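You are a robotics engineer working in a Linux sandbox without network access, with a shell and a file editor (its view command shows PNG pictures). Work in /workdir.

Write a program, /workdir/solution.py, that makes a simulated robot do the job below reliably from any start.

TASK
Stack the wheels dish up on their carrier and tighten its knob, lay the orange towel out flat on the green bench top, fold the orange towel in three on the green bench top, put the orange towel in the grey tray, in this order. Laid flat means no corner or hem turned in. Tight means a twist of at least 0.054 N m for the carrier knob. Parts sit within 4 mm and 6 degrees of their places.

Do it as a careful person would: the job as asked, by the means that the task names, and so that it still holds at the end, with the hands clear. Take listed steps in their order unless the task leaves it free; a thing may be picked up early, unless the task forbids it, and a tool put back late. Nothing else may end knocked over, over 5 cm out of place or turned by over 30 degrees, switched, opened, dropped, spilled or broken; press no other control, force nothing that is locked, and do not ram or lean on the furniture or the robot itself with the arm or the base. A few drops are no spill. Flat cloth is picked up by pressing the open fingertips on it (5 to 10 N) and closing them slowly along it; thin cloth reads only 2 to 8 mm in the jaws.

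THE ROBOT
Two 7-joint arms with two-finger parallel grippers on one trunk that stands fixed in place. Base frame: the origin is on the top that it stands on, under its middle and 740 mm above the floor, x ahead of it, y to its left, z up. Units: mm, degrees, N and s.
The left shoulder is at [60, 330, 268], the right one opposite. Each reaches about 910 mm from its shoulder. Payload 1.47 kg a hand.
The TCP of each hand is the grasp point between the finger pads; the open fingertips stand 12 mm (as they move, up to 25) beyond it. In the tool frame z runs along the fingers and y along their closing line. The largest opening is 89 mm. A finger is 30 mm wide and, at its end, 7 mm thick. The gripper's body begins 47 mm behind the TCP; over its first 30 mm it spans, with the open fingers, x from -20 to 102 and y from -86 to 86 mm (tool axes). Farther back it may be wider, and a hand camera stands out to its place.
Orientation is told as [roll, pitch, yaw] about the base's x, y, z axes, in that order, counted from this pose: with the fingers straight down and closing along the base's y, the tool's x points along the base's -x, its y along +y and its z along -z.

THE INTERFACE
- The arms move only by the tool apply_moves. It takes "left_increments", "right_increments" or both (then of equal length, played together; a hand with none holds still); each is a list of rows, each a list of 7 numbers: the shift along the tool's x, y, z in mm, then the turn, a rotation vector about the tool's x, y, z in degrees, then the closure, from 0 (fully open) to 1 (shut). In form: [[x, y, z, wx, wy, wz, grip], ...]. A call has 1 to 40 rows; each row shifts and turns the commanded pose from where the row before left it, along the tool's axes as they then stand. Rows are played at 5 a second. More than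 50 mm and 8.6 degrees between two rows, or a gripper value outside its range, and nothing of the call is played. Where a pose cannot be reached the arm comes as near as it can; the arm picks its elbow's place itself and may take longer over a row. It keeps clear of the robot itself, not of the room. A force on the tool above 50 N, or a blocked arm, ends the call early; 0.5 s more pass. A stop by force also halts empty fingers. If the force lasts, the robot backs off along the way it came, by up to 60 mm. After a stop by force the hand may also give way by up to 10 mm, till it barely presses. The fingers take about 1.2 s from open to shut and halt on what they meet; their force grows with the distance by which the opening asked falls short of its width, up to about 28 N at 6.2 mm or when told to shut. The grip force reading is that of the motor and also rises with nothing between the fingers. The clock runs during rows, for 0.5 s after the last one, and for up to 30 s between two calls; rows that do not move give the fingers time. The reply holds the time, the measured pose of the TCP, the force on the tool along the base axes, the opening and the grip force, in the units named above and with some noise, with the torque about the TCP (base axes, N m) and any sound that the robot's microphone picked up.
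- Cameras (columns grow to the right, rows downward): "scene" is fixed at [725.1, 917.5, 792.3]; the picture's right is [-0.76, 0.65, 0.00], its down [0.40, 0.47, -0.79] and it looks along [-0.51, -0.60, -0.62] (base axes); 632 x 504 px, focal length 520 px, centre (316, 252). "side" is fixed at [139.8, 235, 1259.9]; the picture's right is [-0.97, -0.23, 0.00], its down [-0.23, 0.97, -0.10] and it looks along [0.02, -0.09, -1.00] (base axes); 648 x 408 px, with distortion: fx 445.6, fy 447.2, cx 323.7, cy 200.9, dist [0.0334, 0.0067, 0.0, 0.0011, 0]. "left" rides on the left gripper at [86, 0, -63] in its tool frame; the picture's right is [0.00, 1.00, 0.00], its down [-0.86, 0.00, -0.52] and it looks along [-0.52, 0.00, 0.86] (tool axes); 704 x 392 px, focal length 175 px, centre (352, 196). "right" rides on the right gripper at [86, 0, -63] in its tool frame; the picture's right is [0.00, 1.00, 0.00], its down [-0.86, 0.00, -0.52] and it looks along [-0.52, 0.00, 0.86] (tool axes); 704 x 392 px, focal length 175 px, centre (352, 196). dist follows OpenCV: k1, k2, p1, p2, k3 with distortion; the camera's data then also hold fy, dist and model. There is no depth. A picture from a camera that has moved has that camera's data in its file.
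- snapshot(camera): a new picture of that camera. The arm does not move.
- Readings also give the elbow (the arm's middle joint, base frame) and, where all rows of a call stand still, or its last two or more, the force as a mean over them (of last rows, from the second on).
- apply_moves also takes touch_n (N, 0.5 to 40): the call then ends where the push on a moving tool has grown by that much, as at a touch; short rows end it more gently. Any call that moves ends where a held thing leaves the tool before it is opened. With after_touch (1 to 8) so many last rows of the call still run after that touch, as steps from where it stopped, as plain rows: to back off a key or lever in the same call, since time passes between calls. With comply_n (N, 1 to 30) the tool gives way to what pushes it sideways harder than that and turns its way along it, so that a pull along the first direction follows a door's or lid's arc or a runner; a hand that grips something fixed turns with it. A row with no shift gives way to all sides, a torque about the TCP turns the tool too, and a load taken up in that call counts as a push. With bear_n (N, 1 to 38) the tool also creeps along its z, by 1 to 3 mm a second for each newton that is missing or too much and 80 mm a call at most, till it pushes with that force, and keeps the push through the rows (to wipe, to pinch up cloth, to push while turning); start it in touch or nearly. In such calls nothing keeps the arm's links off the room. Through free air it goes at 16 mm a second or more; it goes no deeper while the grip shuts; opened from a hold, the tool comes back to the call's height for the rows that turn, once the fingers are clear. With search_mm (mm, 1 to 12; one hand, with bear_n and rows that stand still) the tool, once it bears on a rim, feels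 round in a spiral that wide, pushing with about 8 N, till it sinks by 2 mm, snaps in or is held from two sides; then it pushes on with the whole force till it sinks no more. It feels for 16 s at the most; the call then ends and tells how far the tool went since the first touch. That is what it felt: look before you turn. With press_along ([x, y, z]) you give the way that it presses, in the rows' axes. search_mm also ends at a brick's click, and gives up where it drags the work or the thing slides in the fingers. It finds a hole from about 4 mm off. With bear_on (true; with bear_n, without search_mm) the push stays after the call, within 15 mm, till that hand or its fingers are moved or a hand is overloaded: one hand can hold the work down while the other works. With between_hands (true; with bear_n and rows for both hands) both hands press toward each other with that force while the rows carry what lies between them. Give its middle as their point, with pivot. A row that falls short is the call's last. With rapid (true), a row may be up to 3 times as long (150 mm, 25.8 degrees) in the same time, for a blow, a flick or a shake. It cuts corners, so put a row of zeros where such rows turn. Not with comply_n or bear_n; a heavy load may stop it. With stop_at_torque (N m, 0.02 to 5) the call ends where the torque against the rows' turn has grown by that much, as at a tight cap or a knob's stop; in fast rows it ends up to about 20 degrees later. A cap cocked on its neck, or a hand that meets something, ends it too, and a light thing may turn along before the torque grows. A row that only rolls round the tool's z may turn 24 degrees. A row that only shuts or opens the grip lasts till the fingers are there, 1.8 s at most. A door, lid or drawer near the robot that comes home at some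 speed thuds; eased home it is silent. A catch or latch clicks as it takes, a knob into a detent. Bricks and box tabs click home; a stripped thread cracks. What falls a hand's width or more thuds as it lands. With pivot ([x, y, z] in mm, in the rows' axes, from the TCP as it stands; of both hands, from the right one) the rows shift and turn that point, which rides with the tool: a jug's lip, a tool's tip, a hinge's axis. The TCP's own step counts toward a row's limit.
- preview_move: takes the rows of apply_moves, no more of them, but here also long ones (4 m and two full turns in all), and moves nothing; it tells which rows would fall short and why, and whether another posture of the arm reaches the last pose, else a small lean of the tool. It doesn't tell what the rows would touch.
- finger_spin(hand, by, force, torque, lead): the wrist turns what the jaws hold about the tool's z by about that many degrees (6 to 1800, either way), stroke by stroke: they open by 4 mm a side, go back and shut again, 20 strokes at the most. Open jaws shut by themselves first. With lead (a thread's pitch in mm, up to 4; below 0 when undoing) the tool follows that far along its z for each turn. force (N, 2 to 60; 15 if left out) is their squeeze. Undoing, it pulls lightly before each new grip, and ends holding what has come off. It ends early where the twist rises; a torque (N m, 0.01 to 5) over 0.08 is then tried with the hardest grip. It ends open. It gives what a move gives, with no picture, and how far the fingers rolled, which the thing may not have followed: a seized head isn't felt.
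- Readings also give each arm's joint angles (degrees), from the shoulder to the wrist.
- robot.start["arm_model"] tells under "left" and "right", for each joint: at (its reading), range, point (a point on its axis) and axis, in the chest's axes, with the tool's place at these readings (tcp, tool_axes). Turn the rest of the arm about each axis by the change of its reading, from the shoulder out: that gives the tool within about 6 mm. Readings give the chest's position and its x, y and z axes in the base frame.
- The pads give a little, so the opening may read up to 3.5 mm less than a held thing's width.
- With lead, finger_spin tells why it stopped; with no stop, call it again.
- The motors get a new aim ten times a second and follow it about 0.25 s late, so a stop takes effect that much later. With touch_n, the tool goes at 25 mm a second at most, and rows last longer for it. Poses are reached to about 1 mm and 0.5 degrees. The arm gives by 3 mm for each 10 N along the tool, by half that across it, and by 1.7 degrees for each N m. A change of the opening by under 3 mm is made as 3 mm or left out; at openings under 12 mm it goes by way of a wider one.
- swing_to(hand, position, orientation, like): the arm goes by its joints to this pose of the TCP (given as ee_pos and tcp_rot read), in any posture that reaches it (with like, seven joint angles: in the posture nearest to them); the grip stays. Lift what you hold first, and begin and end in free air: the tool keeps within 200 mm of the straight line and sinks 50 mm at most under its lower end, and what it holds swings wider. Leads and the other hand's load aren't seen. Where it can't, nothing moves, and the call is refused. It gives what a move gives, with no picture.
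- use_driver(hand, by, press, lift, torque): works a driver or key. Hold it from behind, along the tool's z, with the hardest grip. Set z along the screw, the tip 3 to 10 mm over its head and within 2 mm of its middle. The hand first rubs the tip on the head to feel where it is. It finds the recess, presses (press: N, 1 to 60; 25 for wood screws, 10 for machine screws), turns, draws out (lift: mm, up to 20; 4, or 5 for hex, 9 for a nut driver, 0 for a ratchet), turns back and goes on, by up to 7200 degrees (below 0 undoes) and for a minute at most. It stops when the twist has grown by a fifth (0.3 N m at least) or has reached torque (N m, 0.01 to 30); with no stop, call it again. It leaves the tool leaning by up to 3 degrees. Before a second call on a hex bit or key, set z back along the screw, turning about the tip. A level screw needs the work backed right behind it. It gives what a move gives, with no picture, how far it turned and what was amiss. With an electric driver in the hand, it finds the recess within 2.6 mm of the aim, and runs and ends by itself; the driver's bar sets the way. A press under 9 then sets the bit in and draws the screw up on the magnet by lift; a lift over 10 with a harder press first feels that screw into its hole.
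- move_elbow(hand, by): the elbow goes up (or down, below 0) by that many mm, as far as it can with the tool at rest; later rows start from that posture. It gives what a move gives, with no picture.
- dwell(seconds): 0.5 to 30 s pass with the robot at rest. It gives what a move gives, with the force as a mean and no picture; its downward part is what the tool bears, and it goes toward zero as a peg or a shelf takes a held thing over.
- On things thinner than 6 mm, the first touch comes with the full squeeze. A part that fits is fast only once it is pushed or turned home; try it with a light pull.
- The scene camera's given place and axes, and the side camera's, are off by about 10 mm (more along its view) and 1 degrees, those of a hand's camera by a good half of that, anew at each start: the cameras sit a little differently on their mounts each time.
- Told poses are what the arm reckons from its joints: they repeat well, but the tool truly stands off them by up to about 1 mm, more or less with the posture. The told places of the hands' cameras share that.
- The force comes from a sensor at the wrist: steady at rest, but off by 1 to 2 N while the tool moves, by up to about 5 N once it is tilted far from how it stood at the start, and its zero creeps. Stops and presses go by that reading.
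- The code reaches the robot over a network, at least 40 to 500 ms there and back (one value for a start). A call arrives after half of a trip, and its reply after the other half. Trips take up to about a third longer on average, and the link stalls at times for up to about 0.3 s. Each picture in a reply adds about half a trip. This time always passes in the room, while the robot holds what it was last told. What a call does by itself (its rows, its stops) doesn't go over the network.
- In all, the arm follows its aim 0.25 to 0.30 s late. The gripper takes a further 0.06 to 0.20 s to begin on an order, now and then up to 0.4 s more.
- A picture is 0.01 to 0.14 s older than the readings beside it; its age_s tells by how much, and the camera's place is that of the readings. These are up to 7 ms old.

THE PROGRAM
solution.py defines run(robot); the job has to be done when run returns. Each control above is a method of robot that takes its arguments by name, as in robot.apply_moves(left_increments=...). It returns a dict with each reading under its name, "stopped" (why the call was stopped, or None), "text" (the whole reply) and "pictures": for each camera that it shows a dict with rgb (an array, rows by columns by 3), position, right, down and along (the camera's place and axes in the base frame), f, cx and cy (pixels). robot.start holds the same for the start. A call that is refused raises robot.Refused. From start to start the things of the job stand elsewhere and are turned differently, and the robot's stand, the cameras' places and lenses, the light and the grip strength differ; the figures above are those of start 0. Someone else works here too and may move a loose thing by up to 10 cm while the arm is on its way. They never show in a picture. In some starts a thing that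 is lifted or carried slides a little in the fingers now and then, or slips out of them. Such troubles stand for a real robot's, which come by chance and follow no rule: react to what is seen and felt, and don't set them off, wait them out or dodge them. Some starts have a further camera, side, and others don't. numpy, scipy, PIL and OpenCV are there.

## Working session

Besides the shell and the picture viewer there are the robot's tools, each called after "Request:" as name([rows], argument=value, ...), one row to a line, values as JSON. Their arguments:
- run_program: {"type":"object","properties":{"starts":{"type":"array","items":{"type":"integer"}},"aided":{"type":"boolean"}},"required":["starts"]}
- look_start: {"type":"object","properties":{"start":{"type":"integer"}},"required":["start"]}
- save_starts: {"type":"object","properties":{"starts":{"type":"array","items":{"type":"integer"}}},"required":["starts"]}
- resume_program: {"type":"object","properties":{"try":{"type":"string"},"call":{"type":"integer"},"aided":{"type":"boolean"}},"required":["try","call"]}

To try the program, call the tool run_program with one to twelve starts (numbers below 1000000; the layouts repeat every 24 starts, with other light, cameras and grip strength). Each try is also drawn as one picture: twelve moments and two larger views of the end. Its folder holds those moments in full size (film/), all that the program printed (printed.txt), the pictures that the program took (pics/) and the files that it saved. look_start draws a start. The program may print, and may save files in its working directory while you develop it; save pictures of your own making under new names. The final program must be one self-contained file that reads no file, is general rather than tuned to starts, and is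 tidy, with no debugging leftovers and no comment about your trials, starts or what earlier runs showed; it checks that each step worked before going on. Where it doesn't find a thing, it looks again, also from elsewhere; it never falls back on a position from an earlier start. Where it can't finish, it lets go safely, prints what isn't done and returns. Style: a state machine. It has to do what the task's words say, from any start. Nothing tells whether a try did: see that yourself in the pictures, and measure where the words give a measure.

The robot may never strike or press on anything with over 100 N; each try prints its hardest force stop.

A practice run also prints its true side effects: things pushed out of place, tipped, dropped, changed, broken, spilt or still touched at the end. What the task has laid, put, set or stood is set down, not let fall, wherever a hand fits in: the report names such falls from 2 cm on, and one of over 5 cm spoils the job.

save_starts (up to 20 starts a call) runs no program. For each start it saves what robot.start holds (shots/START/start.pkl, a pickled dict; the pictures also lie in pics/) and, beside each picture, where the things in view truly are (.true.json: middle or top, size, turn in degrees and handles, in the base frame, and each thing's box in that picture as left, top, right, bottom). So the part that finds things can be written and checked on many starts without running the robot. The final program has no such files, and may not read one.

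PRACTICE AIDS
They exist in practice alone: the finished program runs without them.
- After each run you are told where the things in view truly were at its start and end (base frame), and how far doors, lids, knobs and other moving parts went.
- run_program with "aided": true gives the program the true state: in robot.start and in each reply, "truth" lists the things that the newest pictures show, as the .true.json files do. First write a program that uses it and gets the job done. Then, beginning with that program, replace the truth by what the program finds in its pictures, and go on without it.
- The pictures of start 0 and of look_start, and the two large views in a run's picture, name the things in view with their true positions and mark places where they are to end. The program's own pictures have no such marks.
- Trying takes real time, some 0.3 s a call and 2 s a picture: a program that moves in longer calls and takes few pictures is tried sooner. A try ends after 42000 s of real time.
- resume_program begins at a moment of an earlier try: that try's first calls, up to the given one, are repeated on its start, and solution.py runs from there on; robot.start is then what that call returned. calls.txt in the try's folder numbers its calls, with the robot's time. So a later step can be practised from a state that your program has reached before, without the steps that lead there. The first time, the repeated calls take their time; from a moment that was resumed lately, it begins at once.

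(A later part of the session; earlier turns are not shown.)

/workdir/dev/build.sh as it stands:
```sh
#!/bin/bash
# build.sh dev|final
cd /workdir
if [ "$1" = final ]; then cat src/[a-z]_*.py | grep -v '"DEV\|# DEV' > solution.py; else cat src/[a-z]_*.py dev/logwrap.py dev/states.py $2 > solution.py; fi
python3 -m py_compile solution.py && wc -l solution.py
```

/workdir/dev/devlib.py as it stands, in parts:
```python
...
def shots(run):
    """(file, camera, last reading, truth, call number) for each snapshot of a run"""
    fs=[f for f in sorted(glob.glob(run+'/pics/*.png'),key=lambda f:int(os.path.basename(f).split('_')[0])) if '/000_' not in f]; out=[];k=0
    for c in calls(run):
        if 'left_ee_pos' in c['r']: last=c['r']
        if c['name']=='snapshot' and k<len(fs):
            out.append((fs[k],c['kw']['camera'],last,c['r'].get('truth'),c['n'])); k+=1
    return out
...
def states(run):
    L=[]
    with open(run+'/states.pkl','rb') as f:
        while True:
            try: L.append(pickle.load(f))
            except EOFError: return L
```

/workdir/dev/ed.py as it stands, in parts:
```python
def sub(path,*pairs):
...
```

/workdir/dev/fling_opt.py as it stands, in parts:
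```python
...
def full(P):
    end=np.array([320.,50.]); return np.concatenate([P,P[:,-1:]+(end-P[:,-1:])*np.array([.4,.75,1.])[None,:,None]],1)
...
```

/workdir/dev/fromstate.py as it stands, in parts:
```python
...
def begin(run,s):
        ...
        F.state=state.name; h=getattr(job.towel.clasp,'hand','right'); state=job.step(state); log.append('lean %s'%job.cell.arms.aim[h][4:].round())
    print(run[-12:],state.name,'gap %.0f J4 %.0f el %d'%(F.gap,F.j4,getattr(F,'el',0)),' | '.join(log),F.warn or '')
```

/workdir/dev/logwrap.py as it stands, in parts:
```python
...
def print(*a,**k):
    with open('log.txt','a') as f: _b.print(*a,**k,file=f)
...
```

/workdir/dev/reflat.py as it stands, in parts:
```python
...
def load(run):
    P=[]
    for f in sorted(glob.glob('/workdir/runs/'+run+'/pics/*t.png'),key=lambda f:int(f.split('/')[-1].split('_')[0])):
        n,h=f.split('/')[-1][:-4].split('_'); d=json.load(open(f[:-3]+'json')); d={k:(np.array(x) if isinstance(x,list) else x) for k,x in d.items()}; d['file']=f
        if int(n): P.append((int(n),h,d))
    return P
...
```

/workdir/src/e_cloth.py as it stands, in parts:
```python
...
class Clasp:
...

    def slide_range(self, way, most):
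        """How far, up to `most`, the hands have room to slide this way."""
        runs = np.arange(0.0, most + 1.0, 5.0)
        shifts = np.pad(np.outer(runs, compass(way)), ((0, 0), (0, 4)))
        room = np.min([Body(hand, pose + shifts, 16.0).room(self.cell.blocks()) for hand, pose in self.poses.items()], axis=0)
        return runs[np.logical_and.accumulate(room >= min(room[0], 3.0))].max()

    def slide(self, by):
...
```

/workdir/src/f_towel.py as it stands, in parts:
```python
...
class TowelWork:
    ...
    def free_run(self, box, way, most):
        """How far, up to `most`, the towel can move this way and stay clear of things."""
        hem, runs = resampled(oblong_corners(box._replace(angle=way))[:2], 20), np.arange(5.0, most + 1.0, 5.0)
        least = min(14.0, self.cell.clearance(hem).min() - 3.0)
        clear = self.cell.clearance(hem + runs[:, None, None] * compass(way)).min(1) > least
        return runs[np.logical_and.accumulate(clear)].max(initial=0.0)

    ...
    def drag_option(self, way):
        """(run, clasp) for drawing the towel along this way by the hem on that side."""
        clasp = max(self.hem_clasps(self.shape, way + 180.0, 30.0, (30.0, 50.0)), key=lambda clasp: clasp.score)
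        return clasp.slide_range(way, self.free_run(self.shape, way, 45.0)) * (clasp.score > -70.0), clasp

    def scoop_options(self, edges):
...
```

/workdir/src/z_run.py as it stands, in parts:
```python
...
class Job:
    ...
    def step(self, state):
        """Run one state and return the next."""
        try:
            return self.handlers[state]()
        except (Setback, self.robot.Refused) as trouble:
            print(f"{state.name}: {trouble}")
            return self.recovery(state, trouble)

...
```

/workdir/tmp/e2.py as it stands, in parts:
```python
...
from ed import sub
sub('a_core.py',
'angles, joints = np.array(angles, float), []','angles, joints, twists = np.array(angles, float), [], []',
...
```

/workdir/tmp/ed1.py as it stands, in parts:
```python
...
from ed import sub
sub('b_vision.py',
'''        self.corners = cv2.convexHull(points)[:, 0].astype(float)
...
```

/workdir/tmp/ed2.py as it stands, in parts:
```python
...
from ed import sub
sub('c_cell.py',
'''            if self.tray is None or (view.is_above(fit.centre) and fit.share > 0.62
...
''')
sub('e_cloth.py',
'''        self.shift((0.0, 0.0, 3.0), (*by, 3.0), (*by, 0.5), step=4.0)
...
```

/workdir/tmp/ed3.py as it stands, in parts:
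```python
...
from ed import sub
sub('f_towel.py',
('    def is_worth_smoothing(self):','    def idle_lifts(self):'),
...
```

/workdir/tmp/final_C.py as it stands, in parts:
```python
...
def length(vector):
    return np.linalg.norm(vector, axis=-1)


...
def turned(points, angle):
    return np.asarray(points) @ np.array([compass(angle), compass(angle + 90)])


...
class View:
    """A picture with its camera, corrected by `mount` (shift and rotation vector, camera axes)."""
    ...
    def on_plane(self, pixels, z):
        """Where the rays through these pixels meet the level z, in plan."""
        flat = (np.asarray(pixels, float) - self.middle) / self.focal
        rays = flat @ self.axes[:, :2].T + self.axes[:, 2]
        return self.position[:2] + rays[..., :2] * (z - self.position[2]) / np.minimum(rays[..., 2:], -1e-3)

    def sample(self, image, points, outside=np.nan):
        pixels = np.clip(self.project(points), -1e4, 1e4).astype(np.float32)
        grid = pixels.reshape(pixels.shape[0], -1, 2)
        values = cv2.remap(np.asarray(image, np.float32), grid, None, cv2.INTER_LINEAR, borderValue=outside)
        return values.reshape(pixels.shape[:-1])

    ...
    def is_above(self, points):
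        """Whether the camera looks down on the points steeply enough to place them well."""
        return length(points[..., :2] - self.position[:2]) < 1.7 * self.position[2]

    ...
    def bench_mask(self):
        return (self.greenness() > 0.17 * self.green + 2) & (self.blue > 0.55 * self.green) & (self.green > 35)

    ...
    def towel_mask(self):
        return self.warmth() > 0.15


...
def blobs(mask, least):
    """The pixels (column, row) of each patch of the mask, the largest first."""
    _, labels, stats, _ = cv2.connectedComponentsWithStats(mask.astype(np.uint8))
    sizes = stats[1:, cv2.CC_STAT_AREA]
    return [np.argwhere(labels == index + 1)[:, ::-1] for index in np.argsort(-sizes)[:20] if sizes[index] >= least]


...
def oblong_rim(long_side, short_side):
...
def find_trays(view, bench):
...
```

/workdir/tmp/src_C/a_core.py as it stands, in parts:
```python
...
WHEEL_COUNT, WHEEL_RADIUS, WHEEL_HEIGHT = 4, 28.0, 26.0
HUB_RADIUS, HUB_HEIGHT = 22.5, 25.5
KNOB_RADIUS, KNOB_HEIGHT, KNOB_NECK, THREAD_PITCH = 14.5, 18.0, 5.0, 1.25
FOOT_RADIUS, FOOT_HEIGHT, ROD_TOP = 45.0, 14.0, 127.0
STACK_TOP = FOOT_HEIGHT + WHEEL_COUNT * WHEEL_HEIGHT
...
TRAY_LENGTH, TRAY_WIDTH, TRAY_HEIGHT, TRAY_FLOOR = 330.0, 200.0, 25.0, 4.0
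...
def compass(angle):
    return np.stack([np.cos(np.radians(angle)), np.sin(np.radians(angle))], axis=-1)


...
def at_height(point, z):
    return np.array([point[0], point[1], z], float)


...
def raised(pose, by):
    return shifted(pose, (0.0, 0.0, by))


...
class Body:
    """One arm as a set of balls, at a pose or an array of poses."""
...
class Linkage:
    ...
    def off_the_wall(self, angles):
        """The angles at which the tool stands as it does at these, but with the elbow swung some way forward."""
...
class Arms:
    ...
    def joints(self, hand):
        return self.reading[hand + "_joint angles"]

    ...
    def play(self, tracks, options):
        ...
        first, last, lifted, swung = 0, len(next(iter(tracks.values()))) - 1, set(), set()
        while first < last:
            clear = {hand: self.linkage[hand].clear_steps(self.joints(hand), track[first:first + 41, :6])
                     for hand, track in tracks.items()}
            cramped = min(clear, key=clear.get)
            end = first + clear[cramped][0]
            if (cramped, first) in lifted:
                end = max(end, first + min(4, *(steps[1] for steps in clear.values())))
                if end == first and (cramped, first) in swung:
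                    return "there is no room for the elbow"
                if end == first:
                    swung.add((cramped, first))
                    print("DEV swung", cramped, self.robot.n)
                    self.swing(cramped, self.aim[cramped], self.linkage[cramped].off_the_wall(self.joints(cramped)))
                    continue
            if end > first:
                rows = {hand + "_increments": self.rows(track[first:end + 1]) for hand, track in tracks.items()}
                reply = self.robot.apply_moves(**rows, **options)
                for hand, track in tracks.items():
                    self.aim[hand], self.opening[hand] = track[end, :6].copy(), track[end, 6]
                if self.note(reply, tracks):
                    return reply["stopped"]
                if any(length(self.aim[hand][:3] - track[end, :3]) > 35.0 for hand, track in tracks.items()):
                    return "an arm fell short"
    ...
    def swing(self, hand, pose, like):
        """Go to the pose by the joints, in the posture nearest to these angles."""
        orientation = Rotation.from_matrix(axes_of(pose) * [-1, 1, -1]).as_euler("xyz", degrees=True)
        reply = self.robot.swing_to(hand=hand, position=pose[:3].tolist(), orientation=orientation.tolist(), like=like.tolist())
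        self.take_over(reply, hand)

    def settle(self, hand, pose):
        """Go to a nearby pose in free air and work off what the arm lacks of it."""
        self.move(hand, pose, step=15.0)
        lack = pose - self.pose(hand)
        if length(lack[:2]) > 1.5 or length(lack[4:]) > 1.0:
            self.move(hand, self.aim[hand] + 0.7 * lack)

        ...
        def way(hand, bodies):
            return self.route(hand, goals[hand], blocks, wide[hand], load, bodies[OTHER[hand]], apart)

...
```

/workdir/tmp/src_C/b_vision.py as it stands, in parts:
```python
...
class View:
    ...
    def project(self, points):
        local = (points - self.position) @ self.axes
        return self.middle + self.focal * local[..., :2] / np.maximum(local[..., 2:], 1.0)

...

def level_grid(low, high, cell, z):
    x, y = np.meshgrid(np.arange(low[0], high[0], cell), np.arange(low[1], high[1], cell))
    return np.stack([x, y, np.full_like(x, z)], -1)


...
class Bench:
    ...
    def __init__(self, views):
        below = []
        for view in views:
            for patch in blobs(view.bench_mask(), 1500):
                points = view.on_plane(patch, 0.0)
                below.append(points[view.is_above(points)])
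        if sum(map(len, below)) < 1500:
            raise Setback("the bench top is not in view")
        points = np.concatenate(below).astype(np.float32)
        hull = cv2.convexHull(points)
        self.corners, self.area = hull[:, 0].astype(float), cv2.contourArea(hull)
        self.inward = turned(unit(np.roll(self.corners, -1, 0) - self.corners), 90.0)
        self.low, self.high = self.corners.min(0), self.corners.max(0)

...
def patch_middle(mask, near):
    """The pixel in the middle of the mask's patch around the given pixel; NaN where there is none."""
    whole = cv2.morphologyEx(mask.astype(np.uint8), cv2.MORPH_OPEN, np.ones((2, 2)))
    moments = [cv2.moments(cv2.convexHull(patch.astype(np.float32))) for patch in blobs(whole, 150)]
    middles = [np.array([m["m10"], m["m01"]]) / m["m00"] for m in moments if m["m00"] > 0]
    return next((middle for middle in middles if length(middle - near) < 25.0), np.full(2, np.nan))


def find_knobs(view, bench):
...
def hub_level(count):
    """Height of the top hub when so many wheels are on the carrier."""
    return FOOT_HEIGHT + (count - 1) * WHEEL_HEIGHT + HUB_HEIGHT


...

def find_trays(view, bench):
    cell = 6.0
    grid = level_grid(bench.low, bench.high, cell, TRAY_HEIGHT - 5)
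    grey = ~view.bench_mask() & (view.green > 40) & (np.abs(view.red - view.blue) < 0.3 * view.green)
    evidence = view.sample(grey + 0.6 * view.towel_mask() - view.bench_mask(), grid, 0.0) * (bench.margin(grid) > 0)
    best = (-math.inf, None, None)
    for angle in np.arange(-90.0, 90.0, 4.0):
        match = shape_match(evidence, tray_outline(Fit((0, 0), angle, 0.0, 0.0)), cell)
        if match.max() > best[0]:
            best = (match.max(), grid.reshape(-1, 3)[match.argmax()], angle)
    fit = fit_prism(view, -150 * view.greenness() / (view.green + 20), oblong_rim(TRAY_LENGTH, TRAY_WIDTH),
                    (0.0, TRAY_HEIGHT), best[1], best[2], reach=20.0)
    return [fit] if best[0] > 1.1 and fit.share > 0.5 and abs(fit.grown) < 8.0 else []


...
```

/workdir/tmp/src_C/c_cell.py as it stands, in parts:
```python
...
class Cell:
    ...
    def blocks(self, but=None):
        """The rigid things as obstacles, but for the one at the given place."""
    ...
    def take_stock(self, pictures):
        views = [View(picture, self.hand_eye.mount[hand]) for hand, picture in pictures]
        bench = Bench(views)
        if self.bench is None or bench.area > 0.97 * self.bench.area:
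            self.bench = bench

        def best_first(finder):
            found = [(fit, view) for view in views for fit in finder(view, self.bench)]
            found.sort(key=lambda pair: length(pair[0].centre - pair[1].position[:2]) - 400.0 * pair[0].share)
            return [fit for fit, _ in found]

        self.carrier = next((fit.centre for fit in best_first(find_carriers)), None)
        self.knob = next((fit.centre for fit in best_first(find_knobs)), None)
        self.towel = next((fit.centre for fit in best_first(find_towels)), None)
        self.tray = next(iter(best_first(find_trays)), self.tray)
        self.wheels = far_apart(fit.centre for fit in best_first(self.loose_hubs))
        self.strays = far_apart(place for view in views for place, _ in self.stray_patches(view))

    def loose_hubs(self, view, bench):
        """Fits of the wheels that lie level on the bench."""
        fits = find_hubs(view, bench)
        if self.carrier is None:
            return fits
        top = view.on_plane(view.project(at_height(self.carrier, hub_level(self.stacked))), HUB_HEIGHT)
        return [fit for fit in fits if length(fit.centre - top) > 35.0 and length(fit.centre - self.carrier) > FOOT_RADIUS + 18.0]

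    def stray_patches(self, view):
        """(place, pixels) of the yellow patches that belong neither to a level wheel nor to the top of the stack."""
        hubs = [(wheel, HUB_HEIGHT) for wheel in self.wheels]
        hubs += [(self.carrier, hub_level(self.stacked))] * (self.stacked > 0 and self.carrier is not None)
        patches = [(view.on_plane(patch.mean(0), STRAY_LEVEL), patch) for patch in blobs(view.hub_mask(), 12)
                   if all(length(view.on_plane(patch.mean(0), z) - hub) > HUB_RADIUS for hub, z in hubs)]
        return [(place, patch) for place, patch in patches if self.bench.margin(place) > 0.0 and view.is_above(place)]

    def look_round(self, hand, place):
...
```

```bash
cd /workdir && cat > dev/rimgrey.py <<'E'
"""rimgrey.py RUN...: how grey the rim of each tray fit is"""
import sys; sys.path.insert(0,'/workdir/dev')
from fromstate import *
import pickle
out=[]
for run in sorted(sum((glob.glob('/workdir/runs/'+g) for g in sys.argv[2:]),[])):
    if not os.path.exists(run+"/states.pkl"): continue
    ss=states(run); sh=shots(run); cache={}
    for f,cam,last,tr,n in sh:
        prev=[s for s in ss if s['n']<n]; nxt=[s for s in ss if s['n']>=n]
        if not prev or prev[-1]['state'] not in ('SURVEY','CHECK_TOWEL','SCOOP_TOWEL','STOW_TOWEL','CHECK_TRAY'): continue
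        s=nxt[0] if nxt else prev[-1]
        if s['n'] not in cache: cache[s['n']]=begin(run,s)[0]
        job=cache[s['n']]; c=job.cell
        if c.bench is None: continue
        v=S.View(pic(f),c.hand_eye.mount[cam])
        for fit in S.find_trays(v,c.bench):
            grey=~v.bench_mask()&(v.green>40)&(np.abs(v.red-v.blue)<0.3*v.green)
            r=[]
            for inset in (3.0,8.0):
                rim=fit.centre+S.turned(S.oblong_rim(S.TRAY_LENGTH-2*inset,S.TRAY_WIDTH-2*inset)[0],fit.angle)
                P=np.column_stack([rim,np.full(len(rim),S.TRAY_HEIGHT)])
                r+=[v.sample(grey,P,0.).mean(),v.sample(v.towel_mask(),P,0.).mean()]
            out.append((run[-11:],n,prev[-1]['state'],float(S.length(fit.centre-c.tray.centre)) if c.tray else -1,fit.share,*r,f))
pickle.dump(out,open(sys.argv[1],'wb'))
E
(timeout 560 python3 dev/rimgrey.py tmp/r1.pkl '063_start6*' 063_start70 063_start71 > tmp/o1.txt 2>&1 & timeout 560 python3 dev/rimgrey.py tmp/r2.pkl '063_start7[2-7]' '053_start3[2-5]' > tmp/o2.txt 2>&1; wait); tail -3 tmp/o1.txt tmp/o2.txt
python3 - <<'E'
import pickle,numpy as np
L=pickle.load(open('/workdir/tmp/r1.pkl','rb'))+pickle.load(open('/workdir/tmp/r2.pkl','rb'))
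print(len(L))
for x in sorted(L,key=lambda x:x[7])[:25]: print(x[0],x[1],x[2],np.round(x[3:9],2))
print()
for x in sorted(L,key=lambda x:-x[3])[:14]: print(x[0],x[1],x[2],np.round(x[3:9],2))
E
```

```text
261
063_start68 282 CHECK_TOWEL [7.4683e+02 6.7000e-01 2.4000e-01 2.6000e-01 0.0000e+00 9.8000e-01]
053_start32 243 CHECK_TOWEL [3.7471e+02 6.9000e-01 6.0000e-02 6.2000e-01 0.0000e+00 1.0000e+00]
053_start33 174 CHECK_TOWEL [4.5228e+02 6.8000e-01 2.4000e-01 2.5000e-01 0.0000e+00 9.6000e-01]
063_start75 216 CHECK_TOWEL [5.1103e+02 6.4000e-01 1.4000e-01 4.5000e-01 0.0000e+00 1.0000e+00]
063_start66 562 CHECK_TOWEL [2.7262e+02 5.9000e-01 6.0000e-02 5.5000e-01 1.0000e-02 9.5000e-01]
063_start66 551 CHECK_TOWEL [2.7329e+02 6.0000e-01 5.0000e-02 5.9000e-01 1.0000e-02 9.4000e-01]
063_start70 371 SURVEY [0.   0.67 0.19 0.21 0.01 0.75]
053_start32 231 CHECK_TOWEL [3.692e+02 6.600e-01 2.900e-01 2.400e-01 2.000e-02 9.000e-01]
063_start66 442 CHECK_TOWEL [4.2216e+02 5.2000e-01 2.8000e-01 2.0000e-01 2.0000e-02 8.6000e-01]
063_start70 342 CHECK_TOWEL [6.9563e+02 6.1000e-01 2.7000e-01 9.0000e-02 6.0000e-02 7.4000e-01]
063_start66 461 CHECK_TOWEL [2.8381e+02 5.2000e-01 5.0000e-02 0.0000e+00 9.0000e-02 3.6000e-01]
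053_start35 6 SURVEY [22.58  0.66  0.24  0.    0.24  0.  ]
063_start66 11 SURVEY [11.85  0.78  0.25  0.    0.29  0.  ]
063_start66 15 SURVEY [18.86  0.51  0.27  0.    0.3   0.  ]
063_start68 10 SURVEY [8.47 0.57 0.26 0.   0.31 0.  ]
063_start74 375 CHECK_TOWEL [6.79 0.61 0.27 0.   0.35 0.  ]
063_start66 215 SURVEY [5.1  0.75 0.33 0.   0.37 0.  ]
063_start70 330 CHECK_TOWEL [6.81 0.59 0.38 0.   0.39 0.  ]
053_start35 287 CHECK_TOWEL [6.34 0.61 0.25 0.   0.4  0.  ]
063_start70 437 CHECK_TOWEL [7.4916e+02 5.7000e-01 3.3000e-01 0.0000e+00 4.1000e-01 0.0000e+00]
063_start70 569 CHECK_TOWEL [7.4945e+02 5.8000e-01 3.3000e-01 0.0000e+00 4.3000e-01 0.0000e+00]
053_start33 22 SURVEY [15.58  0.59  0.23  0.    0.45  0.  ]
063_start70 253 CHECK_TOWEL [5.95 0.8  0.41 0.   0.47 0.  ]
063_start74 6 SURVEY [7.43 0.62 0.25 0.   0.47 0.  ]
063_start70 369 SURVEY [7.4576e+02 7.4000e-01 4.2000e-01 0.0000e+00 4.9000e-01 0.0000e+00]

063_start70 569 CHECK_TOWEL [7.4945e+02 5.8000e-01 3.3000e-01 0.0000e+00 4.3000e-01 0.0000e+00]
063_start70 437 CHECK_TOWEL [7.4916e+02 5.7000e-01 3.3000e-01 0.0000e+00 4.1000e-01 0.0000e+00]
063_start70 580 CHECK_TOWEL [7.491e+02 9.100e-01 5.000e-01 0.000e+00 7.600e-01 0.000e+00]
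063_start70 567 CHECK_TOWEL [7.4835e+02 8.8000e-01 4.6000e-01 0.0000e+00 6.3000e-01 0.0000e+00]
063_start70 529 CHECK_TOWEL [7.483e+02 8.900e-01 5.100e-01 0.000e+00 7.000e-01 0.000e+00]
063_start70 592 CHECK_TOWEL [7.4827e+02 9.1000e-01 5.0000e-01 0.0000e+00 7.3000e-01 0.0000e+00]
063_start70 448 CHECK_TOWEL [7.4794e+02 9.0000e-01 5.0000e-01 0.0000e+00 7.2000e-01 0.0000e+00]
063_start70 435 CHECK_TOWEL [7.4787e+02 8.8000e-01 4.7000e-01 0.0000e+00 6.1000e-01 0.0000e+00]
063_start70 416 CHECK_TOWEL [7.4749e+02 6.5000e-01 3.3000e-01 0.0000e+00 5.5000e-01 0.0000e+00]
063_start70 502 CHECK_TOWEL [7.4715e+02 7.5000e-01 5.2000e-01 0.0000e+00 8.3000e-01 0.0000e+00]
063_start68 282 CHECK_TOWEL [7.4683e+02 6.7000e-01 2.4000e-01 2.6000e-01 0.0000e+00 9.8000e-01]
063_start70 369 SURVEY [7.4576e+02 7.4000e-01 4.2000e-01 0.0000e+00 4.9000e-01 0.0000e+00]
063_start70 372 SURVEY [7.4555e+02 9.8000e-01 3.7000e-01 0.0000e+00 7.7000e-01 0.0000e+00]
063_start70 582 CHECK_TOWEL [7.4522e+02 7.4000e-01 5.2000e-01 0.0000e+00 6.7000e-01 0.0000e+00]tail: option used in invalid context -- 3
```

```bash
cd /workdir && python3 - <<'E'
import pickle,numpy as np
np.set_printoptions(precision=2,suppress=True)
L=pickle.load(open('/workdir/tmp/r1.pkl','rb'))+pickle.load(open('/workdir/tmp/r2.pkl','rb'))
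for st in ('CHECK_TRAY','SCOOP_TOWEL','STOW_TOWEL'):
    X=[x for x in L if x[2]==st]; print(st,len(X),np.sort([x[7] for x in X])[:8], np.sort([x[8] for x in X])[-4:])
E
python3 - <<'E'
import sys; sys.path.insert(0,'/workdir/dev')
from fromstate import *
run='/workdir/runs/063_start70'
ss=states(run); sh=shots(run)
for s in ss:
    if s['state'] in('CHECK_CARRIER','CHECK_TOWEL') :
        j=begin(run,s)[0]; b=j.cell.bench
        k=(b.low.round().tolist(),b.high.round().tolist(),round(b.area))
        if k!=globals().get('last'): print(s['n'],k); last=k
print([(x[4],x[0][-14:]) for x in sh if 364<x[4]<376])
E
```

```text
CHECK_TRAY 16 [0.73 0.86 0.91 0.93 0.97 0.97 0.99 0.99] [0.   0.   0.   0.01]
SCOOP_TOWEL 19 [0.56 0.86 0.93 0.99 0.99 0.99 0.99 0.99] [0. 0. 0. 0.]
STOW_TOWEL 14 [0.6  0.68 0.69 0.74 0.77 0.9  0.93 0.97] [0.25 0.29 0.31 0.36]
23 ([-189.0, -875.0], [548.0, 438.0], 939592)
372 ([-170.0, -1023.0], [549.0, 434.0], 936810)
[(368, 's/418_left.png'), (369, '/419_right.png'), (371, 's/421_left.png'), (372, '/422_right.png'), (375, '/425_right.png')]
```

```bash
cd /workdir && cat > dev/benches.py <<'E'
"""benches.py RUN...: the bench's extent in each survey, as it is and with the mask opened"""
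import sys; sys.path.insert(0,'/workdir/dev')
from fromstate import *
def hull(views,k):
    below=[]
    for v in views:
        m=v.bench_mask().astype(np.uint8)
        if k: m=cv2.morphologyEx(m,cv2.MORPH_OPEN,np.ones((k,k)))
        for patch in S.blobs(m,1500):
            p=v.on_plane(patch,0.); below.append(p[v.is_above(p)])
    p=np.concatenate(below).astype(np.float32); h=cv2.convexHull(p)
    return '%5.0f %5.0f %4.0f %4.0f %4.0f'%(*p.min(0),*p.max(0),cv2.contourArea(h)/1000)
for run in sorted(sum((glob.glob('/workdir/runs/'+g) for g in sys.argv[1:]),[])):
    if not os.path.exists(run+"/states.pkl"): continue
    ss=states(run); sh=shots(run)
    for s,t in zip(ss,ss[1:]):
        if s['state']!='SURVEY': continue
        x=[x for x in sh if s['n']<x[4]<=t['n']][:4]
        if len(x)<4: continue
        c=begin(run,t)[0].cell
        V=[S.View(pic(f),c.hand_eye.mount[cam]) for f,cam,*_ in x]
        print(run[-11:],'%3d'%s['n'],' | '.join(hull(V,k) for k in (0,5,9)))
E
python3 dev/benches.py '063_*' '053_start3[2-9]'
```

```text
053_start32   0  -184  -670  543  631  939 |  -184  -670  543  631  938 |  -183  -670  543  631  937
053_start32 125  -190  -657  544  628  932 |  -187  -657  544  628  929 |  -187  -657  544  628  929
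053_start33   0  -188  -766  538  532  927 |  -187  -766  538  532  926 |  -186  -766  538  532  920
053_start33 301  -197  -652  538  531  857 |  -190  -652  538  531  853 |  -190  -652  538  529  853
053_start33 414  -164  -768  540  538  889 |  -164  -768  540  538  889 |  -164  -768  540  538  888
053_start34   0  -184  -870  541  432  923 |  -184  -870  541  432  923 |  -184  -870  541  432  922
053_start34  72  -194  -652  634  437  849 |  -185  -652  602  437  818 |  -185  -652  567  436  800
053_start35   0  -183  -870  543  438  929 |  -179  -870  543  438  925 |  -179  -870  543  438  925
053_start36   0  -176  -867  541  432  913 |  -176  -867  541  432  913 |  -176  -867  541  432  912
053_start37   0  -187  -871  539  435  926 |  -187  -871  539  435  925 |  -185  -871  539  435  924
053_start38   0  -187  -872  542  435  927 |  -186  -872  542  433  925 |  -186  -872  542  433  924
053_start39   0  -186  -771  545  530  932 |  -184  -771  545  530  930 |  -184  -771  545  530  930
063_start66   0  -181  -475  540  827  918 |  -181  -475  540  827  916 |  -181  -475  540  827  915
063_start66 201  -207  -475  540  651  820 |  -188  -475  540  651  810 |  -188  -475  540  651  810
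063_start67   0  -181  -771  541  531  928 |  -181  -771  541  531  927 |  -181  -771  541  531  927
063_start67  73  -202  -652  540  530  862 |  -188  -652  540  530  853 |  -188  -652  540  530  853
063_start67 126  -157  -770  543  532  880 |  -157  -770  543  532  879 |  -157  -770  543  532  878
063_start67 149  -184  -771  542  530  926 |  -181  -771  542  530  924 |  -181  -771  542  530  924
063_start68   0  -185  -867  543  433  924 |  -183  -867  543  433  922 |  -183  -867  543  433  922
063_start68 170  -205  -655  540  440  799 |  -191  -655  540  440  792 |  -191  -655  540  438  790
063_start69   0  -185  -871  546  434  924 |  -181  -871  546  434  922 |  -181  -871  546  434  921
063_start70   0  -189  -875  548  438  940 |  -185  -875  547  436  937 |  -185  -875  547  436  936
063_start70  84  -194  -659  544  441  798 |  -191  -659  544  439  795 |  -191  -659  544  438  795
063_start70 160  -173  -879  550  438  902 |  -173  -879  550  437  902 |  -173  -879  550  437  901
063_start70 364  -170 -1023  549  434  937 |  -170  -891  549  434  902 |  -170  -887  549  434  901
063_start71   0  -198  -919  493  385  863 |  -198  -919  493  385  862 |  -198  -919  493  385  861
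063_start72   0  -185  -573  541  732  937 |  -185  -573  541  732  936 |  -185  -573  541  732  936
063_start73   0  -194  -877  552  435  935 |  -182  -877  552  435  928 |  -182  -877  552  435  928
063_start74   0  -184  -870  544  433  923 |  -184  -870  544  433  922 |  -184  -870  544  433  922
063_start75   0  -185  -871  543  438  915 |  -185  -871  543  438  914 |  -185  -871  543  438  914
063_start76   0  -186  -868  548  434  927 |  -186  -868  547  434  926 |  -186  -868  547  434  926
063_start76 348  -192  -663  539  439  796 |  -188  -663  539  439  793 |  -188  -663  539  439  793
063_start77   0  -182  -571  542  732  930 |  -182  -571  542  732  929 |  -181  -571  542  732  928
```

```bash
cd /workdir && cp -r src tmp/src_063 && python3 - <<'E'
import sys; sys.path.insert(0,'dev')
from ed import sub
sub('b_vision.py',
'''            for patch in blobs(view.bench_mask(), 1500):
''','''            for patch in blobs(opened(view.bench_mask(), 9), 1500):
''',
'''def level_grid(low, high, cell, z):
''','''def opened(mask, size):
    """The mask without its specks and fringes."""
    return cv2.morphologyEx(mask.astype(np.uint8), cv2.MORPH_OPEN, np.ones((size, size)))


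def level_grid(low, high, cell, z):
''',
'''    whole = cv2.morphologyEx(mask.astype(np.uint8), cv2.MORPH_OPEN, np.ones((2, 2)))
    moments = [cv2.moments(cv2.convexHull(patch.astype(np.float32))) for patch in blobs(whole, 150)]
''','''    moments = [cv2.moments(cv2.convexHull(patch.astype(np.float32))) for patch in blobs(opened(mask, 2), 150)]
''',
'''def find_trays(view, bench):
    cell = 6.0
''','''def find_trays(view, bench):
    """The fit of the tray, if the view shows it: an oblong of its size that is grey along its rim."""
    cell = 6.0
''',
'''    return [fit] if best[0] > 1.1 and fit.share > 0.5 and abs(fit.grown) < 8.0 else []
''','''    rim = fit.centre + turned(oblong_rim(TRAY_LENGTH - 16.0, TRAY_WIDTH - 16.0)[0], fit.angle)
    grey_share = view.sample(grey, np.column_stack([rim, np.full(len(rim), TRAY_HEIGHT)]), 0.0).mean()
    return [fit] if best[0] > 1.1 and fit.share > 0.5 and abs(fit.grown) < 8.0 and grey_share > 0.2 else []
''')
sub('c_cell.py',
'''        self.knob = next((fit.centre for fit in best_first(find_knobs)), None)
''','''        self.knob = next((fit.centre for fit in best_first(self.loose_knobs)), None)
''',
'''        top = view.on_plane(view.project(at_height(self.carrier, hub_level(self.stacked))), HUB_HEIGHT)
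        return [fit for fit in fits if length(fit.centre - top) > 35.0 and length(fit.centre - self.carrier) > FOOT_RADIUS + 18.0]
''','''        top = view.on_plane(view.project(at_height(self.carrier, hub_level(self.stacked))), HUB_HEIGHT)
        return [fit for fit in fits if length(fit.centre - top) > 35.0 and length(fit.centre - self.carrier) > FOOT_RADIUS + 18.0]

    def loose_knobs(self, view, bench):
        """Fits of the knob, unless it is on top of the full stack."""
        fits = find_knobs(view, bench)
        if self.carrier is None or self.stacked < WHEEL_COUNT:
            return fits
        top = view.on_plane(view.project(at_height(self.carrier, STACK_TOP + KNOB_HEIGHT)), KNOB_HEIGHT)
        return [fit for fit in fits if length(fit.centre - top) > 35.0]
''')
sub('a_core.py',
'''                if end == first and (cramped, first) in swung:
                    return "there is no room for the elbow"
                if end == first:
                    swung.add((cramped, first))
                    print("DEV swung", cramped, self.robot.n)
                    self.swing(cramped, self.aim[cramped], self.linkage[cramped].off_the_wall(self.joints(cramped)))
                    continue
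''','''                if end == first:
                    if (cramped, first) in swung or not self.swing_elbow_forward(cramped):
                        return "there is no room for the elbow"
                    swung.add((cramped, first))
                    continue
''',
'''    def settle(self, hand, pose):
''','''    def swing_elbow_forward(self, hand):
        """Take the elbow off the wall while the tool stays where it is; tell whether the arm could."""
        print("DEV swung", hand, self.robot.n)
        try:
            self.swing(hand, self.aim[hand], self.linkage[hand].off_the_wall(self.joints(hand)))
        except self.robot.Refused:
            return False
        return True

    def settle(self, hand, pose):
''')
sub('e_cloth.py',
'''    def slide_range(self, way, most):
        """How far, up to `most`, the hands have room to slide this way."""
        runs = np.arange(0.0, most + 1.0, 5.0)
        shifts = np.pad(np.outer(runs, compass(way)), ((0, 0), (0, 4)))
        room = np.min([Body(hand, pose + shifts, 16.0).room(self.cell.blocks()) for hand, pose in self.poses.items()], axis=0)
        return runs[np.logical_and.accumulate(room >= min(room[0], 3.0))].max()
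''','''    def slide_range(self, way, most, rise=0.0):
        """How far, up to `most`, the hands have room to slide this way, and to rise there."""
        runs = np.arange(0.0, most + 1.0, 5.0)
        shifts = np.pad(np.outer(runs, compass(way)), ((0, 0), (0, 4)))
        rooms = np.array([Body(hand, raised(pose, by) + shifts, 16.0).room(self.cell.blocks())
                          for hand, pose in self.poses.items() for by in (0.0, rise)])
        return runs[np.logical_and.accumulate((rooms >= np.minimum(rooms[:, :1], 3.0)).all(0))].max()
''')
sub('f_towel.py',
'''        return clasp.slide_range(way, self.free_run(self.shape, way, 45.0)) * (clasp.score > -70.0), clasp
''','''        return clasp.slide_range(way, self.free_run(self.shape, way, 45.0), 70.0) * (clasp.score > -70.0), clasp
''')
E
cat dev/fakebot.py | head -90; tail -25 runs/063_start70/log.txt | cut -c1-200
```

```text
"""kinematic dry run of the towel states (no physics): catches coding errors and reach trouble"""
import sys,time; sys.path.insert(0,'/workdir/dev')
from fake import *
from scipy.spatial.transform import Rotation as Rot
class Fake:
    Refused=RuntimeError; state=""
    def __init__(s,c,start):
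        s.c=c; s.start=start; s.n=0; s.t=0; s.L=c.arms.linkage; s.q={h:np.array(start[h+'_joint angles'],float) for h in S.HANDS}
        s.p={h:c.arms.aim[h][:3].copy() for h in S.HANDS}; s.R={h:S.axes_of(c.arms.aim[h]) for h in S.HANDS}; s.w={h:88.9 for h in S.HANDS}; s.warn=set()
        s.rng={h:np.array(start['arm_model'][h]['range']) for h in S.HANDS}
    def ik(s,h,null=0):
        for k in range(4):
            P,A,t,R=s.L[h].frames(s.q[h]); e=np.r_[s.p[h]-t,Rot.from_matrix(s.R[h]@R.T).as_rotvec()]; J=np.vstack([np.cross(A,t-P).T,A.T]); Ji=np.linalg.pinv(J)
            g=np.r_[np.cross(A[:3],P[3]-P[:3])[:,2],0,0,0,0]; d=(np.eye(7)-Ji@J)@g
            s.q[h]+=np.degrees(Ji@e).clip(-30,30)+null*np.clip(d/20,-2,2)
        if np.linalg.norm(e[:3])>5: s.warn.add(f'{h} unreach {s.state} {s.p[h].round().astype(int).tolist()} e{np.linalg.norm(e[:3]):.0f}')
        for j in np.flatnonzero((s.q[h]<s.rng[h][:,0])|(s.q[h]>s.rng[h][:,1])): s.warn.add(f'{h} joint{j+1} {s.state}')
    def reply(s,stop=None):
        s.n+=1; r=dict(stopped=stop,clock=round(s.t))
        for h in S.HANDS:
            r.update({h+'_ee_pos':list(s.p[h]),h+'_tcp_rot':Rot.from_matrix(s.R[h]*[-1,1,-1]).as_euler('xyz',degrees=True),h+'_gripper_width':max(s.w[h],8. if s.state in('SCOOP_TOWEL','STOW_TOWEL') else 2.),h+'_contact_force':[0,0,6. if s.p[h][2]<45 else 0],h+'_joint angles':list(s.q[h])})
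        return r
    def dwell(s,seconds): return s.reply()
    def move_elbow(s,hand,by):
        for k in range(15): s.ik(hand,1)
        s.el=getattr(s,'el',0)+1; return s.reply()
    def swing_to(s,hand,position,orientation,like):
        s.q[hand]=np.array(like,float); s.p[hand]=np.array(position); s.R[hand]=Rot.from_euler('xyz',orientation,degrees=True).as_matrix()*[-1,1,-1]
        w=set(s.warn)
        for k in range(4): s.ik(hand)
        s.warn=w|{'swing '+s.state}; return s.reply()
    def apply_moves(s,**k):
        rows={h:k[h+'_increments'] for h in S.HANDS if h+'_increments' in k}; n=len(next(iter(rows.values()))); s.t+=.8; span=np.linalg.norm(s.p['left']-s.p['right']); f=3 if k.get('rapid') else 1
        for i in range(n):
            s.t+=.2
            for h,r in rows.items():
                r=np.array(r[i]); assert np.linalg.norm(r[:3])<=50*f and np.linalg.norm(r[3:6])<=8.6*f,r
                m=1+int(np.linalg.norm(r[:3])/72)*2; d=s.R[h]@r[:3]/m; s.w[h]=88.9*(1-r[6])
                for _ in range(m): s.p[h]+=d; s.R[h]=s.R[h]@Rot.from_rotvec(r[3:6]/m,degrees=True).as_matrix(); s.ik(h)
            if k.get('touch_n')==2 and np.linalg.norm(s.p['left']-s.p['right'])>(230 if span<245 else 325): return s.reply('force')
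        return s.reply()
    def snapshot(s,camera):
        if s.state=="SCOOP_TOWEL" and s.w[camera]<5: keep,s.poly=s.poly,s.poly*0.01; r=s.snap(camera); s.poly=keep; return r
        return s.snap(camera)
    def snap(s,camera):
        if camera=='scene': return
        s.n+=1; R=s.R[camera]; d=dict(position=s.p[camera]+R@[86,0,-63],right=R[:,1],down=R@[-.856,0,-.517],along=R@[-.517,0,.856],f=175,cx=352,cy=196,rgb=np.zeros((392,704,3),np.uint8))
        v=S.View(d); im=d['rgb']; im[:]=(133,160,125); t=s.c.tray
        for P,z,col in((S.oblong_corners(S.Oblong(t.centre,t.angle,330,200))[[0,2,3,1]],25,(120,120,120)),(s.poly,2,(190,80,40))):
            cv2.fillPoly(im,[(v.project(np.c_[P,np.full(len(P),z)])*16).astype(np.int32)],col,cv2.LINE_AA,4)
        return dict(pictures={camera:d})
FREE_HANDS: it found no way there; nothing moved
DEV FREE_HANDS 646 1437.4 4 [182.61068145 -89.81505697]
DEV swung right 650
FREE_HANDS: it found no way there; nothing moved
DEV FREE_HANDS 651 1441.8 4 [182.61068145 -89.81505697]
DEV swung right 655
FREE_HANDS: it found no way there; nothing moved
DEV FREE_HANDS 656 1446.2 4 [182.61068145 -89.81505697]
DEV swung right 660
FREE_HANDS: it found no way there; nothing moved
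DEV FREE_HANDS 661 1450.5 4 [182.61068145 -89.81505697]
DEV swung right 665
FREE_HANDS: it found no way there; nothing moved
DEV FREE_HANDS 666 1454.9 4 [182.61068145 -89.81505697]
DEV swung right 670
FREE_HANDS: it found no way there; nothing moved
DEV FREE_HANDS 671 1459.2 4 [182.61068145 -89.81505697]
DEV swung right 675
FREE_HANDS: it found no way there; nothing moved
DEV FREE_HANDS 676 1463.6 4 [182.61068145 -89.81505697]
DEV swung right 680
FREE_HANDS: it found no way there; nothing moved
DEV swung right 685
The arms are not parked: it found no way there; nothing moved
Not done: lay the towel out flat, fold the towel in three, put the towel in the tray
```

```bash
cd /workdir && cat dev/rs.py dev/resume.py | head -40; cat dev/states.py | head -50; grep -n "FREE_HANDS 606" -B14 -A4 runs/063_start70/log.txt | cut -c1-200
```

```text
"""rs.py RUN_startS call [xfile]: dev build that goes on from the state saved at that call"""
import sys,pickle,base64,os,json,zlib
run='/workdir/runs/'+sys.argv[1]; S=[]
with open(run+'/states.pkl','rb') as f:
    while True:
        try: S.append(pickle.load(f))
        except EOFError: break
if len(sys.argv)<3: print(' '.join('%s#%d'%(s['state'],s['n']) for s in S)); sys.exit()
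s=[s for s in S if s['n']==int(sys.argv[2])][0]
first=json.loads(open(run+'/calls.json').readline())['r']; s['model']=first.get('arm_model') or json.load(open('/workdir/dev/mounts.json'))['model']
x="import base64 as _64, zlib as _z\n_S=_pk.loads(_z.decompress(_64.b64decode(%r)))\n"%base64.b64encode(zlib.compress(pickle.dumps(s))).decode()+'''
def _resumed(robot):
    robot.n=_S['n']; robot.start={**robot.dwell(seconds=0.5),'arm_model':_S['model']}
    job=Job(robot); return job,_restore(job,_S)
def _go(job,state,until=(),steps=200,seconds=900):
    t0=job.cell.arms.reading['clock']
    for k in range(steps):
        print('DEV',state.name,job.robot.n,job.cell.arms.reading['clock'],job.cell.stacked,job.cell.carrier); state=job.step(state)
        if state is State.DONE or state.name in until or job.cell.arms.reading['clock']>t0+seconds: break
    print('DEV end',state.name,job.robot.n); return state
def _run(robot):
    _go(*_resumed(robot),**%s)
'''%(os.environ.get('GO','{}'))
if len(sys.argv)>3: x+=open(sys.argv[3]).read()
open('/workdir/tmp/x.py','w').write(x); os.system('/workdir/dev/build.sh dev /workdir/tmp/x.py'); print(s['state'])
def _job(robot,s):
    """a Job in the towel stage, set up from a resumed moment"""
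    robot.start={**robot.dwell(seconds=0.5),'arm_model':_M['model']}
    job=Job(robot); cell=job.cell
    cell.hand_eye.mount={h:np.array(m) for h,m in _M[str(s)].items()}; cell.stacked=4; job.carrier.knob_is_tight=True
    b=cell.bench=Bench.__new__(Bench); lo,hi=_M['bench'][str(s)]
    b.corners=np.array([(lo[0],lo[1]),(hi[0],lo[1]),(hi[0],hi[1]),(lo[0],hi[1])],float); b.inward=turned(unit(np.roll(b.corners,-1,0)-b.corners),90.); b.low,b.high=np.array(lo),np.array(hi)
    cell.carrier=np.array(_M['carrier'][str(s)]); t=_M['tray'][str(s)]; cell.tray=Fit(np.array(t[:2]),t[2],0.,1.)
    return job
def _T(robot,label='',cam='scene'):
    t=[t for t in robot.snapshot(camera=cam).get('truth') or [] if t['name']=='orange towel']
    if not t: print('X',label,'not in view'); return None
    t=t[0]; print('X',label,'#%d'%robot.n,t['lies_open'],'z',t['top_z'],t.get('size'),np.round(t['own_corners']).astype(int).tolist()); return t

import pickle as _pk, enum as _enum
def _dump(o,seen):
    if isinstance(o,_enum.Enum): return ('E',type(o).__name__,o.name)
    if isinstance(o,tuple) and type(o).__name__=='Part': return ('G',o.name.upper())
    if isinstance(o,tuple): return ('T',type(o).__name__,[_dump(v,seen) for v in o])
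    if isinstance(o,list): return ('L',[_dump(v,seen) for v in o])
    if isinstance(o,dict): return ('D',type(o).__name__,[(_dump(k,seen),_dump(v,seen)) for k,v in o.items()])
    if type(o).__name__ in ('Cell','Arms') and seen: return ('R',type(o).__name__)
    if type(o).__name__ in ('HandEye','Bench','Outline','Clasp','Scoop'): return ('O',type(o).__name__,_fields(o))
    if isinstance(o,np.ndarray): return ('A',o.tolist())
    if isinstance(o,np.generic): return ('V',o.item())
    return ('V',o)
def _fields(o): return {k:_dump(v,True) for k,v in vars(o).items() if k not in('robot','reading','linkage')}
def _save_state(job,state,n,path='states.pkl'):
    with open(path,'ab') as f: _pk.dump(dict(n=n,state=state.name,cell=_fields(job.cell),arms=_fields(job.cell.arms),carrier=_fields(job.carrier),towel=_fields(job.towel)),f)
def _load(d,job):
    k=d[0]; G=globals()
    if k=='E': return G[d[1]][d[2]]
    if k=='G': return G[d[1]]
    if k=='T': v=[_load(x,job) for x in d[2]]; return tuple(v) if d[1]=='tuple' else G[d[1]](*v)
    if k=='L': return [_load(x,job) for x in d[1]]
    if k=='D': v={_load(a,job):_load(b,job) for a,b in d[2]}; return Counter(v) if d[1]=='Counter' else v
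    if k=='R': return job.cell if d[1]=='Cell' else job.cell.arms
    if k=='O': o=G[d[1]].__new__(G[d[1]]); _fill(o,d[2],job); return o
    if k=='A': return np.array(d[1])
    return d[1]
def _fill(o,fields,job):
    for k,v in fields.items(): setattr(o,k,_load(v,job))
def _restore(job,s):
    for o,k in((job.cell,'cell'),(job.cell.arms,'arms'),(job.carrier,'carrier'),(job.towel,'towel')): _fill(o,s[k],job)
    return State[s['state']]
_step=Job.step
def _saving_step(self,state):
    _save_state(self,state,self.robot.n); return _step(self,state)
Job.step=_saving_step
313-DEV LIFT_TOWEL 582 1355.8 4 [182.61068145 -89.81505697]
314-DEV corners 4 [(np.float64(3.8), -3), (np.float64(1.9), -19), (np.float64(1.0), -20), (np.float64(0.7), -16), (np.float64(0.5), -35)]
315-DEV pinch [array([ 440., -115.,   24.,   95.,   -0.,    0.]), array([ 513., -332.,   24.,  -75.,    0.,   -0.])]
316-DEV widths [0.3, 2.8]
317-DEV CHECK_TOWEL 588 1374.1 4 [182.61068145 -89.81505697]
318-DEV outline [ 333. -265.   17.  343.  258.   91.] True
319-DEV hem 377 [ -5.  -7.  -0. -17.]
320-DEV hem 557 [-11.  -4.  -3. -50.]
321-DEV flat [312. 345.] 30.2
322-DEV SMOOTH_TOWEL 594 1383.7 4 [182.61068145 -89.81505697]
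323-DEV drag 557 25.0 -24
324-DEV pinch [array([ 169., -209.,   26., -208.,   13.,   -7.]), array([ 229., -397.,   26.,  -58.,    8.,  -13.])]
325-DEV swung right 605
326-SMOOTH_TOWEL: it found no way there; nothing moved
327:DEV FREE_HANDS 606 1399.0 4 [182.61068145 -89.81505697]
328-DEV swung right 610
329-FREE_HANDS: it found no way there; nothing moved
330-DEV FREE_HANDS 611 1404.7 4 [182.61068145 -89.81505697]
331-DEV swung right 615
```

```bash
cd /workdir && python3 - <<'E'
import sys; sys.path.insert(0,'/workdir/dev')
from fromstate import *
run='/workdir/runs/063_start70'
s=[s for s in states(run) if s['n']==606][0]
job,state,F=begin(run,s)
print(job.cell.arms.aim, job.cell.arms.joints('right'))
sw=F.swing_to
def refusing(hand,position,orientation,like):
    if np.linalg.norm(np.array(position)-F.p[hand])<5: raise RuntimeError('no way')
    return sw(hand,position,orientation,like)
F.swing_to=refusing
for k in range(4):
    F.state=state.name
    try: state=job.step(state)
    except Exception as e: print('EXC',repr(e))
    print(state.name,{h:job.cell.arms.aim[h].round() for h in S.HANDS},np.round(F.q['right']),'gap %.0f'%F.gap,F.warn)
E
```

```text
{'left': array([ 144.1, -212.1,   78.8, -208.4,   13.2,   -7.1]), 'right': array([ 205.8, -408. ,   80. ,  -58.4,    7.8,  -12.8])} [-20.6, -40.8, -18.5, 174.9, -6.7, 58.5, 29.6]
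SURVEY {'left': array([ 144., -212.,  149., -208.,   13.,   -7.]), 'right': array([ 206., -408.,  150.,  -58.,    8.,  -13.])} [-36. -50.   0. 167.   6.  76.  20.] gap 11 set()
SURVEY: the carrier is not in view
FREE_HANDS {'left': array([365., 120., 320.,   0.,   0.,   0.]), 'right': array([ 365., -450.,  320.,    0.,    0.,    0.])} [-21. -30.  -0. 129.  -0.  80. -21.] gap 11 set()
SURVEY {'left': array([365., 120., 320.,   0.,   0.,   0.]), 'right': array([ 365., -450.,  320.,    0.,    0.,    0.])} [-21. -30.  -0. 129.  -0.  80. -21.] gap 11 set()
SURVEY: the carrier is not in view
FREE_HANDS {'left': array([330., 120., 320.,  90.,   0.,   0.]), 'right': array([ 330., -450.,  320.,  -90.,    0.,    0.])} [ -5. -37. -13. 134.  -8.  83.  75.] gap 11 set()
```

```bash
cd /workdir && GO='dict(steps=4,seconds=200)' python3 dev/rs.py 063_start70 606
```

```text
2681 solution.py
FREE_HANDS
```

Request:
resume_program(try="063_start70", call=606)

```text
start 70: the program ran to its end; ended at 1452 s after 28 calls; force stops 0; side effects: none; picture: runs/064_start70/film.png
truly, at the start (base frame, mm): wheel carrier middle [185.0, -87.0, 64.0], turned -65.0 degrees; dish wheel middle [480.0, -83.0, 13.0], turned -130.0 degrees; dish wheel middle [423.0, 107.0, 13.0], turned -108.0 degrees; dish wheel middle [408.0, 199.0, 13.0], turned -29.0 degrees; dish wheel middle [255.0, 61.0, 13.0], turned -36.0 degrees; carrier knob middle [235.0, 157.0, 9.0], turned -33.0 degrees; orange towel middle [288.0, -288.0, 18.0], its own corners [[284.0, -375.0, 1.0], [210.0, -294.0, 1.0], [425.0, -272.0, 1.0], [296.0, -369.0, 1.0]], 32% lying open; green bench top top [180.0, -220.0, 0.0], turned 90.0 degrees; grey tray top [209.0, -617.0, 4.0], turned 114.0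 degrees; grey tray middle [209.0, -617.0, 13.0], turned 114.0 degrees
truly, at the end (base frame, mm): wheel carrier middle [184.0, -87.0, 64.0], turned -68.0 degrees; dish wheel middle [184.0, -87.0, 53.0], turned -133.0 degrees; dish wheel middle [184.0, -86.0, 79.0], turned -120.0 degrees; dish wheel middle [184.0, -86.0, 105.0], turned -32.0 degrees; dish wheel middle [183.0, -86.0, 27.0], turned -10.0 degrees; orange towel middle [433.0, -239.0, 3.0], its own corners [[340.0, -133.0, 6.0], [412.0, -376.0, 7.0], [526.0, -341.0, 1.0], [450.0, -107.0, 9.0]], 35% lying open; green bench top top [180.0, -220.0, 0.0], turned 90.0 degrees; grey tray top [209.0, -617.0, 4.0], turned 114.0 degrees; grey tray middle [209.0, -617.0, 13.0], turned 114.0 degrees
```

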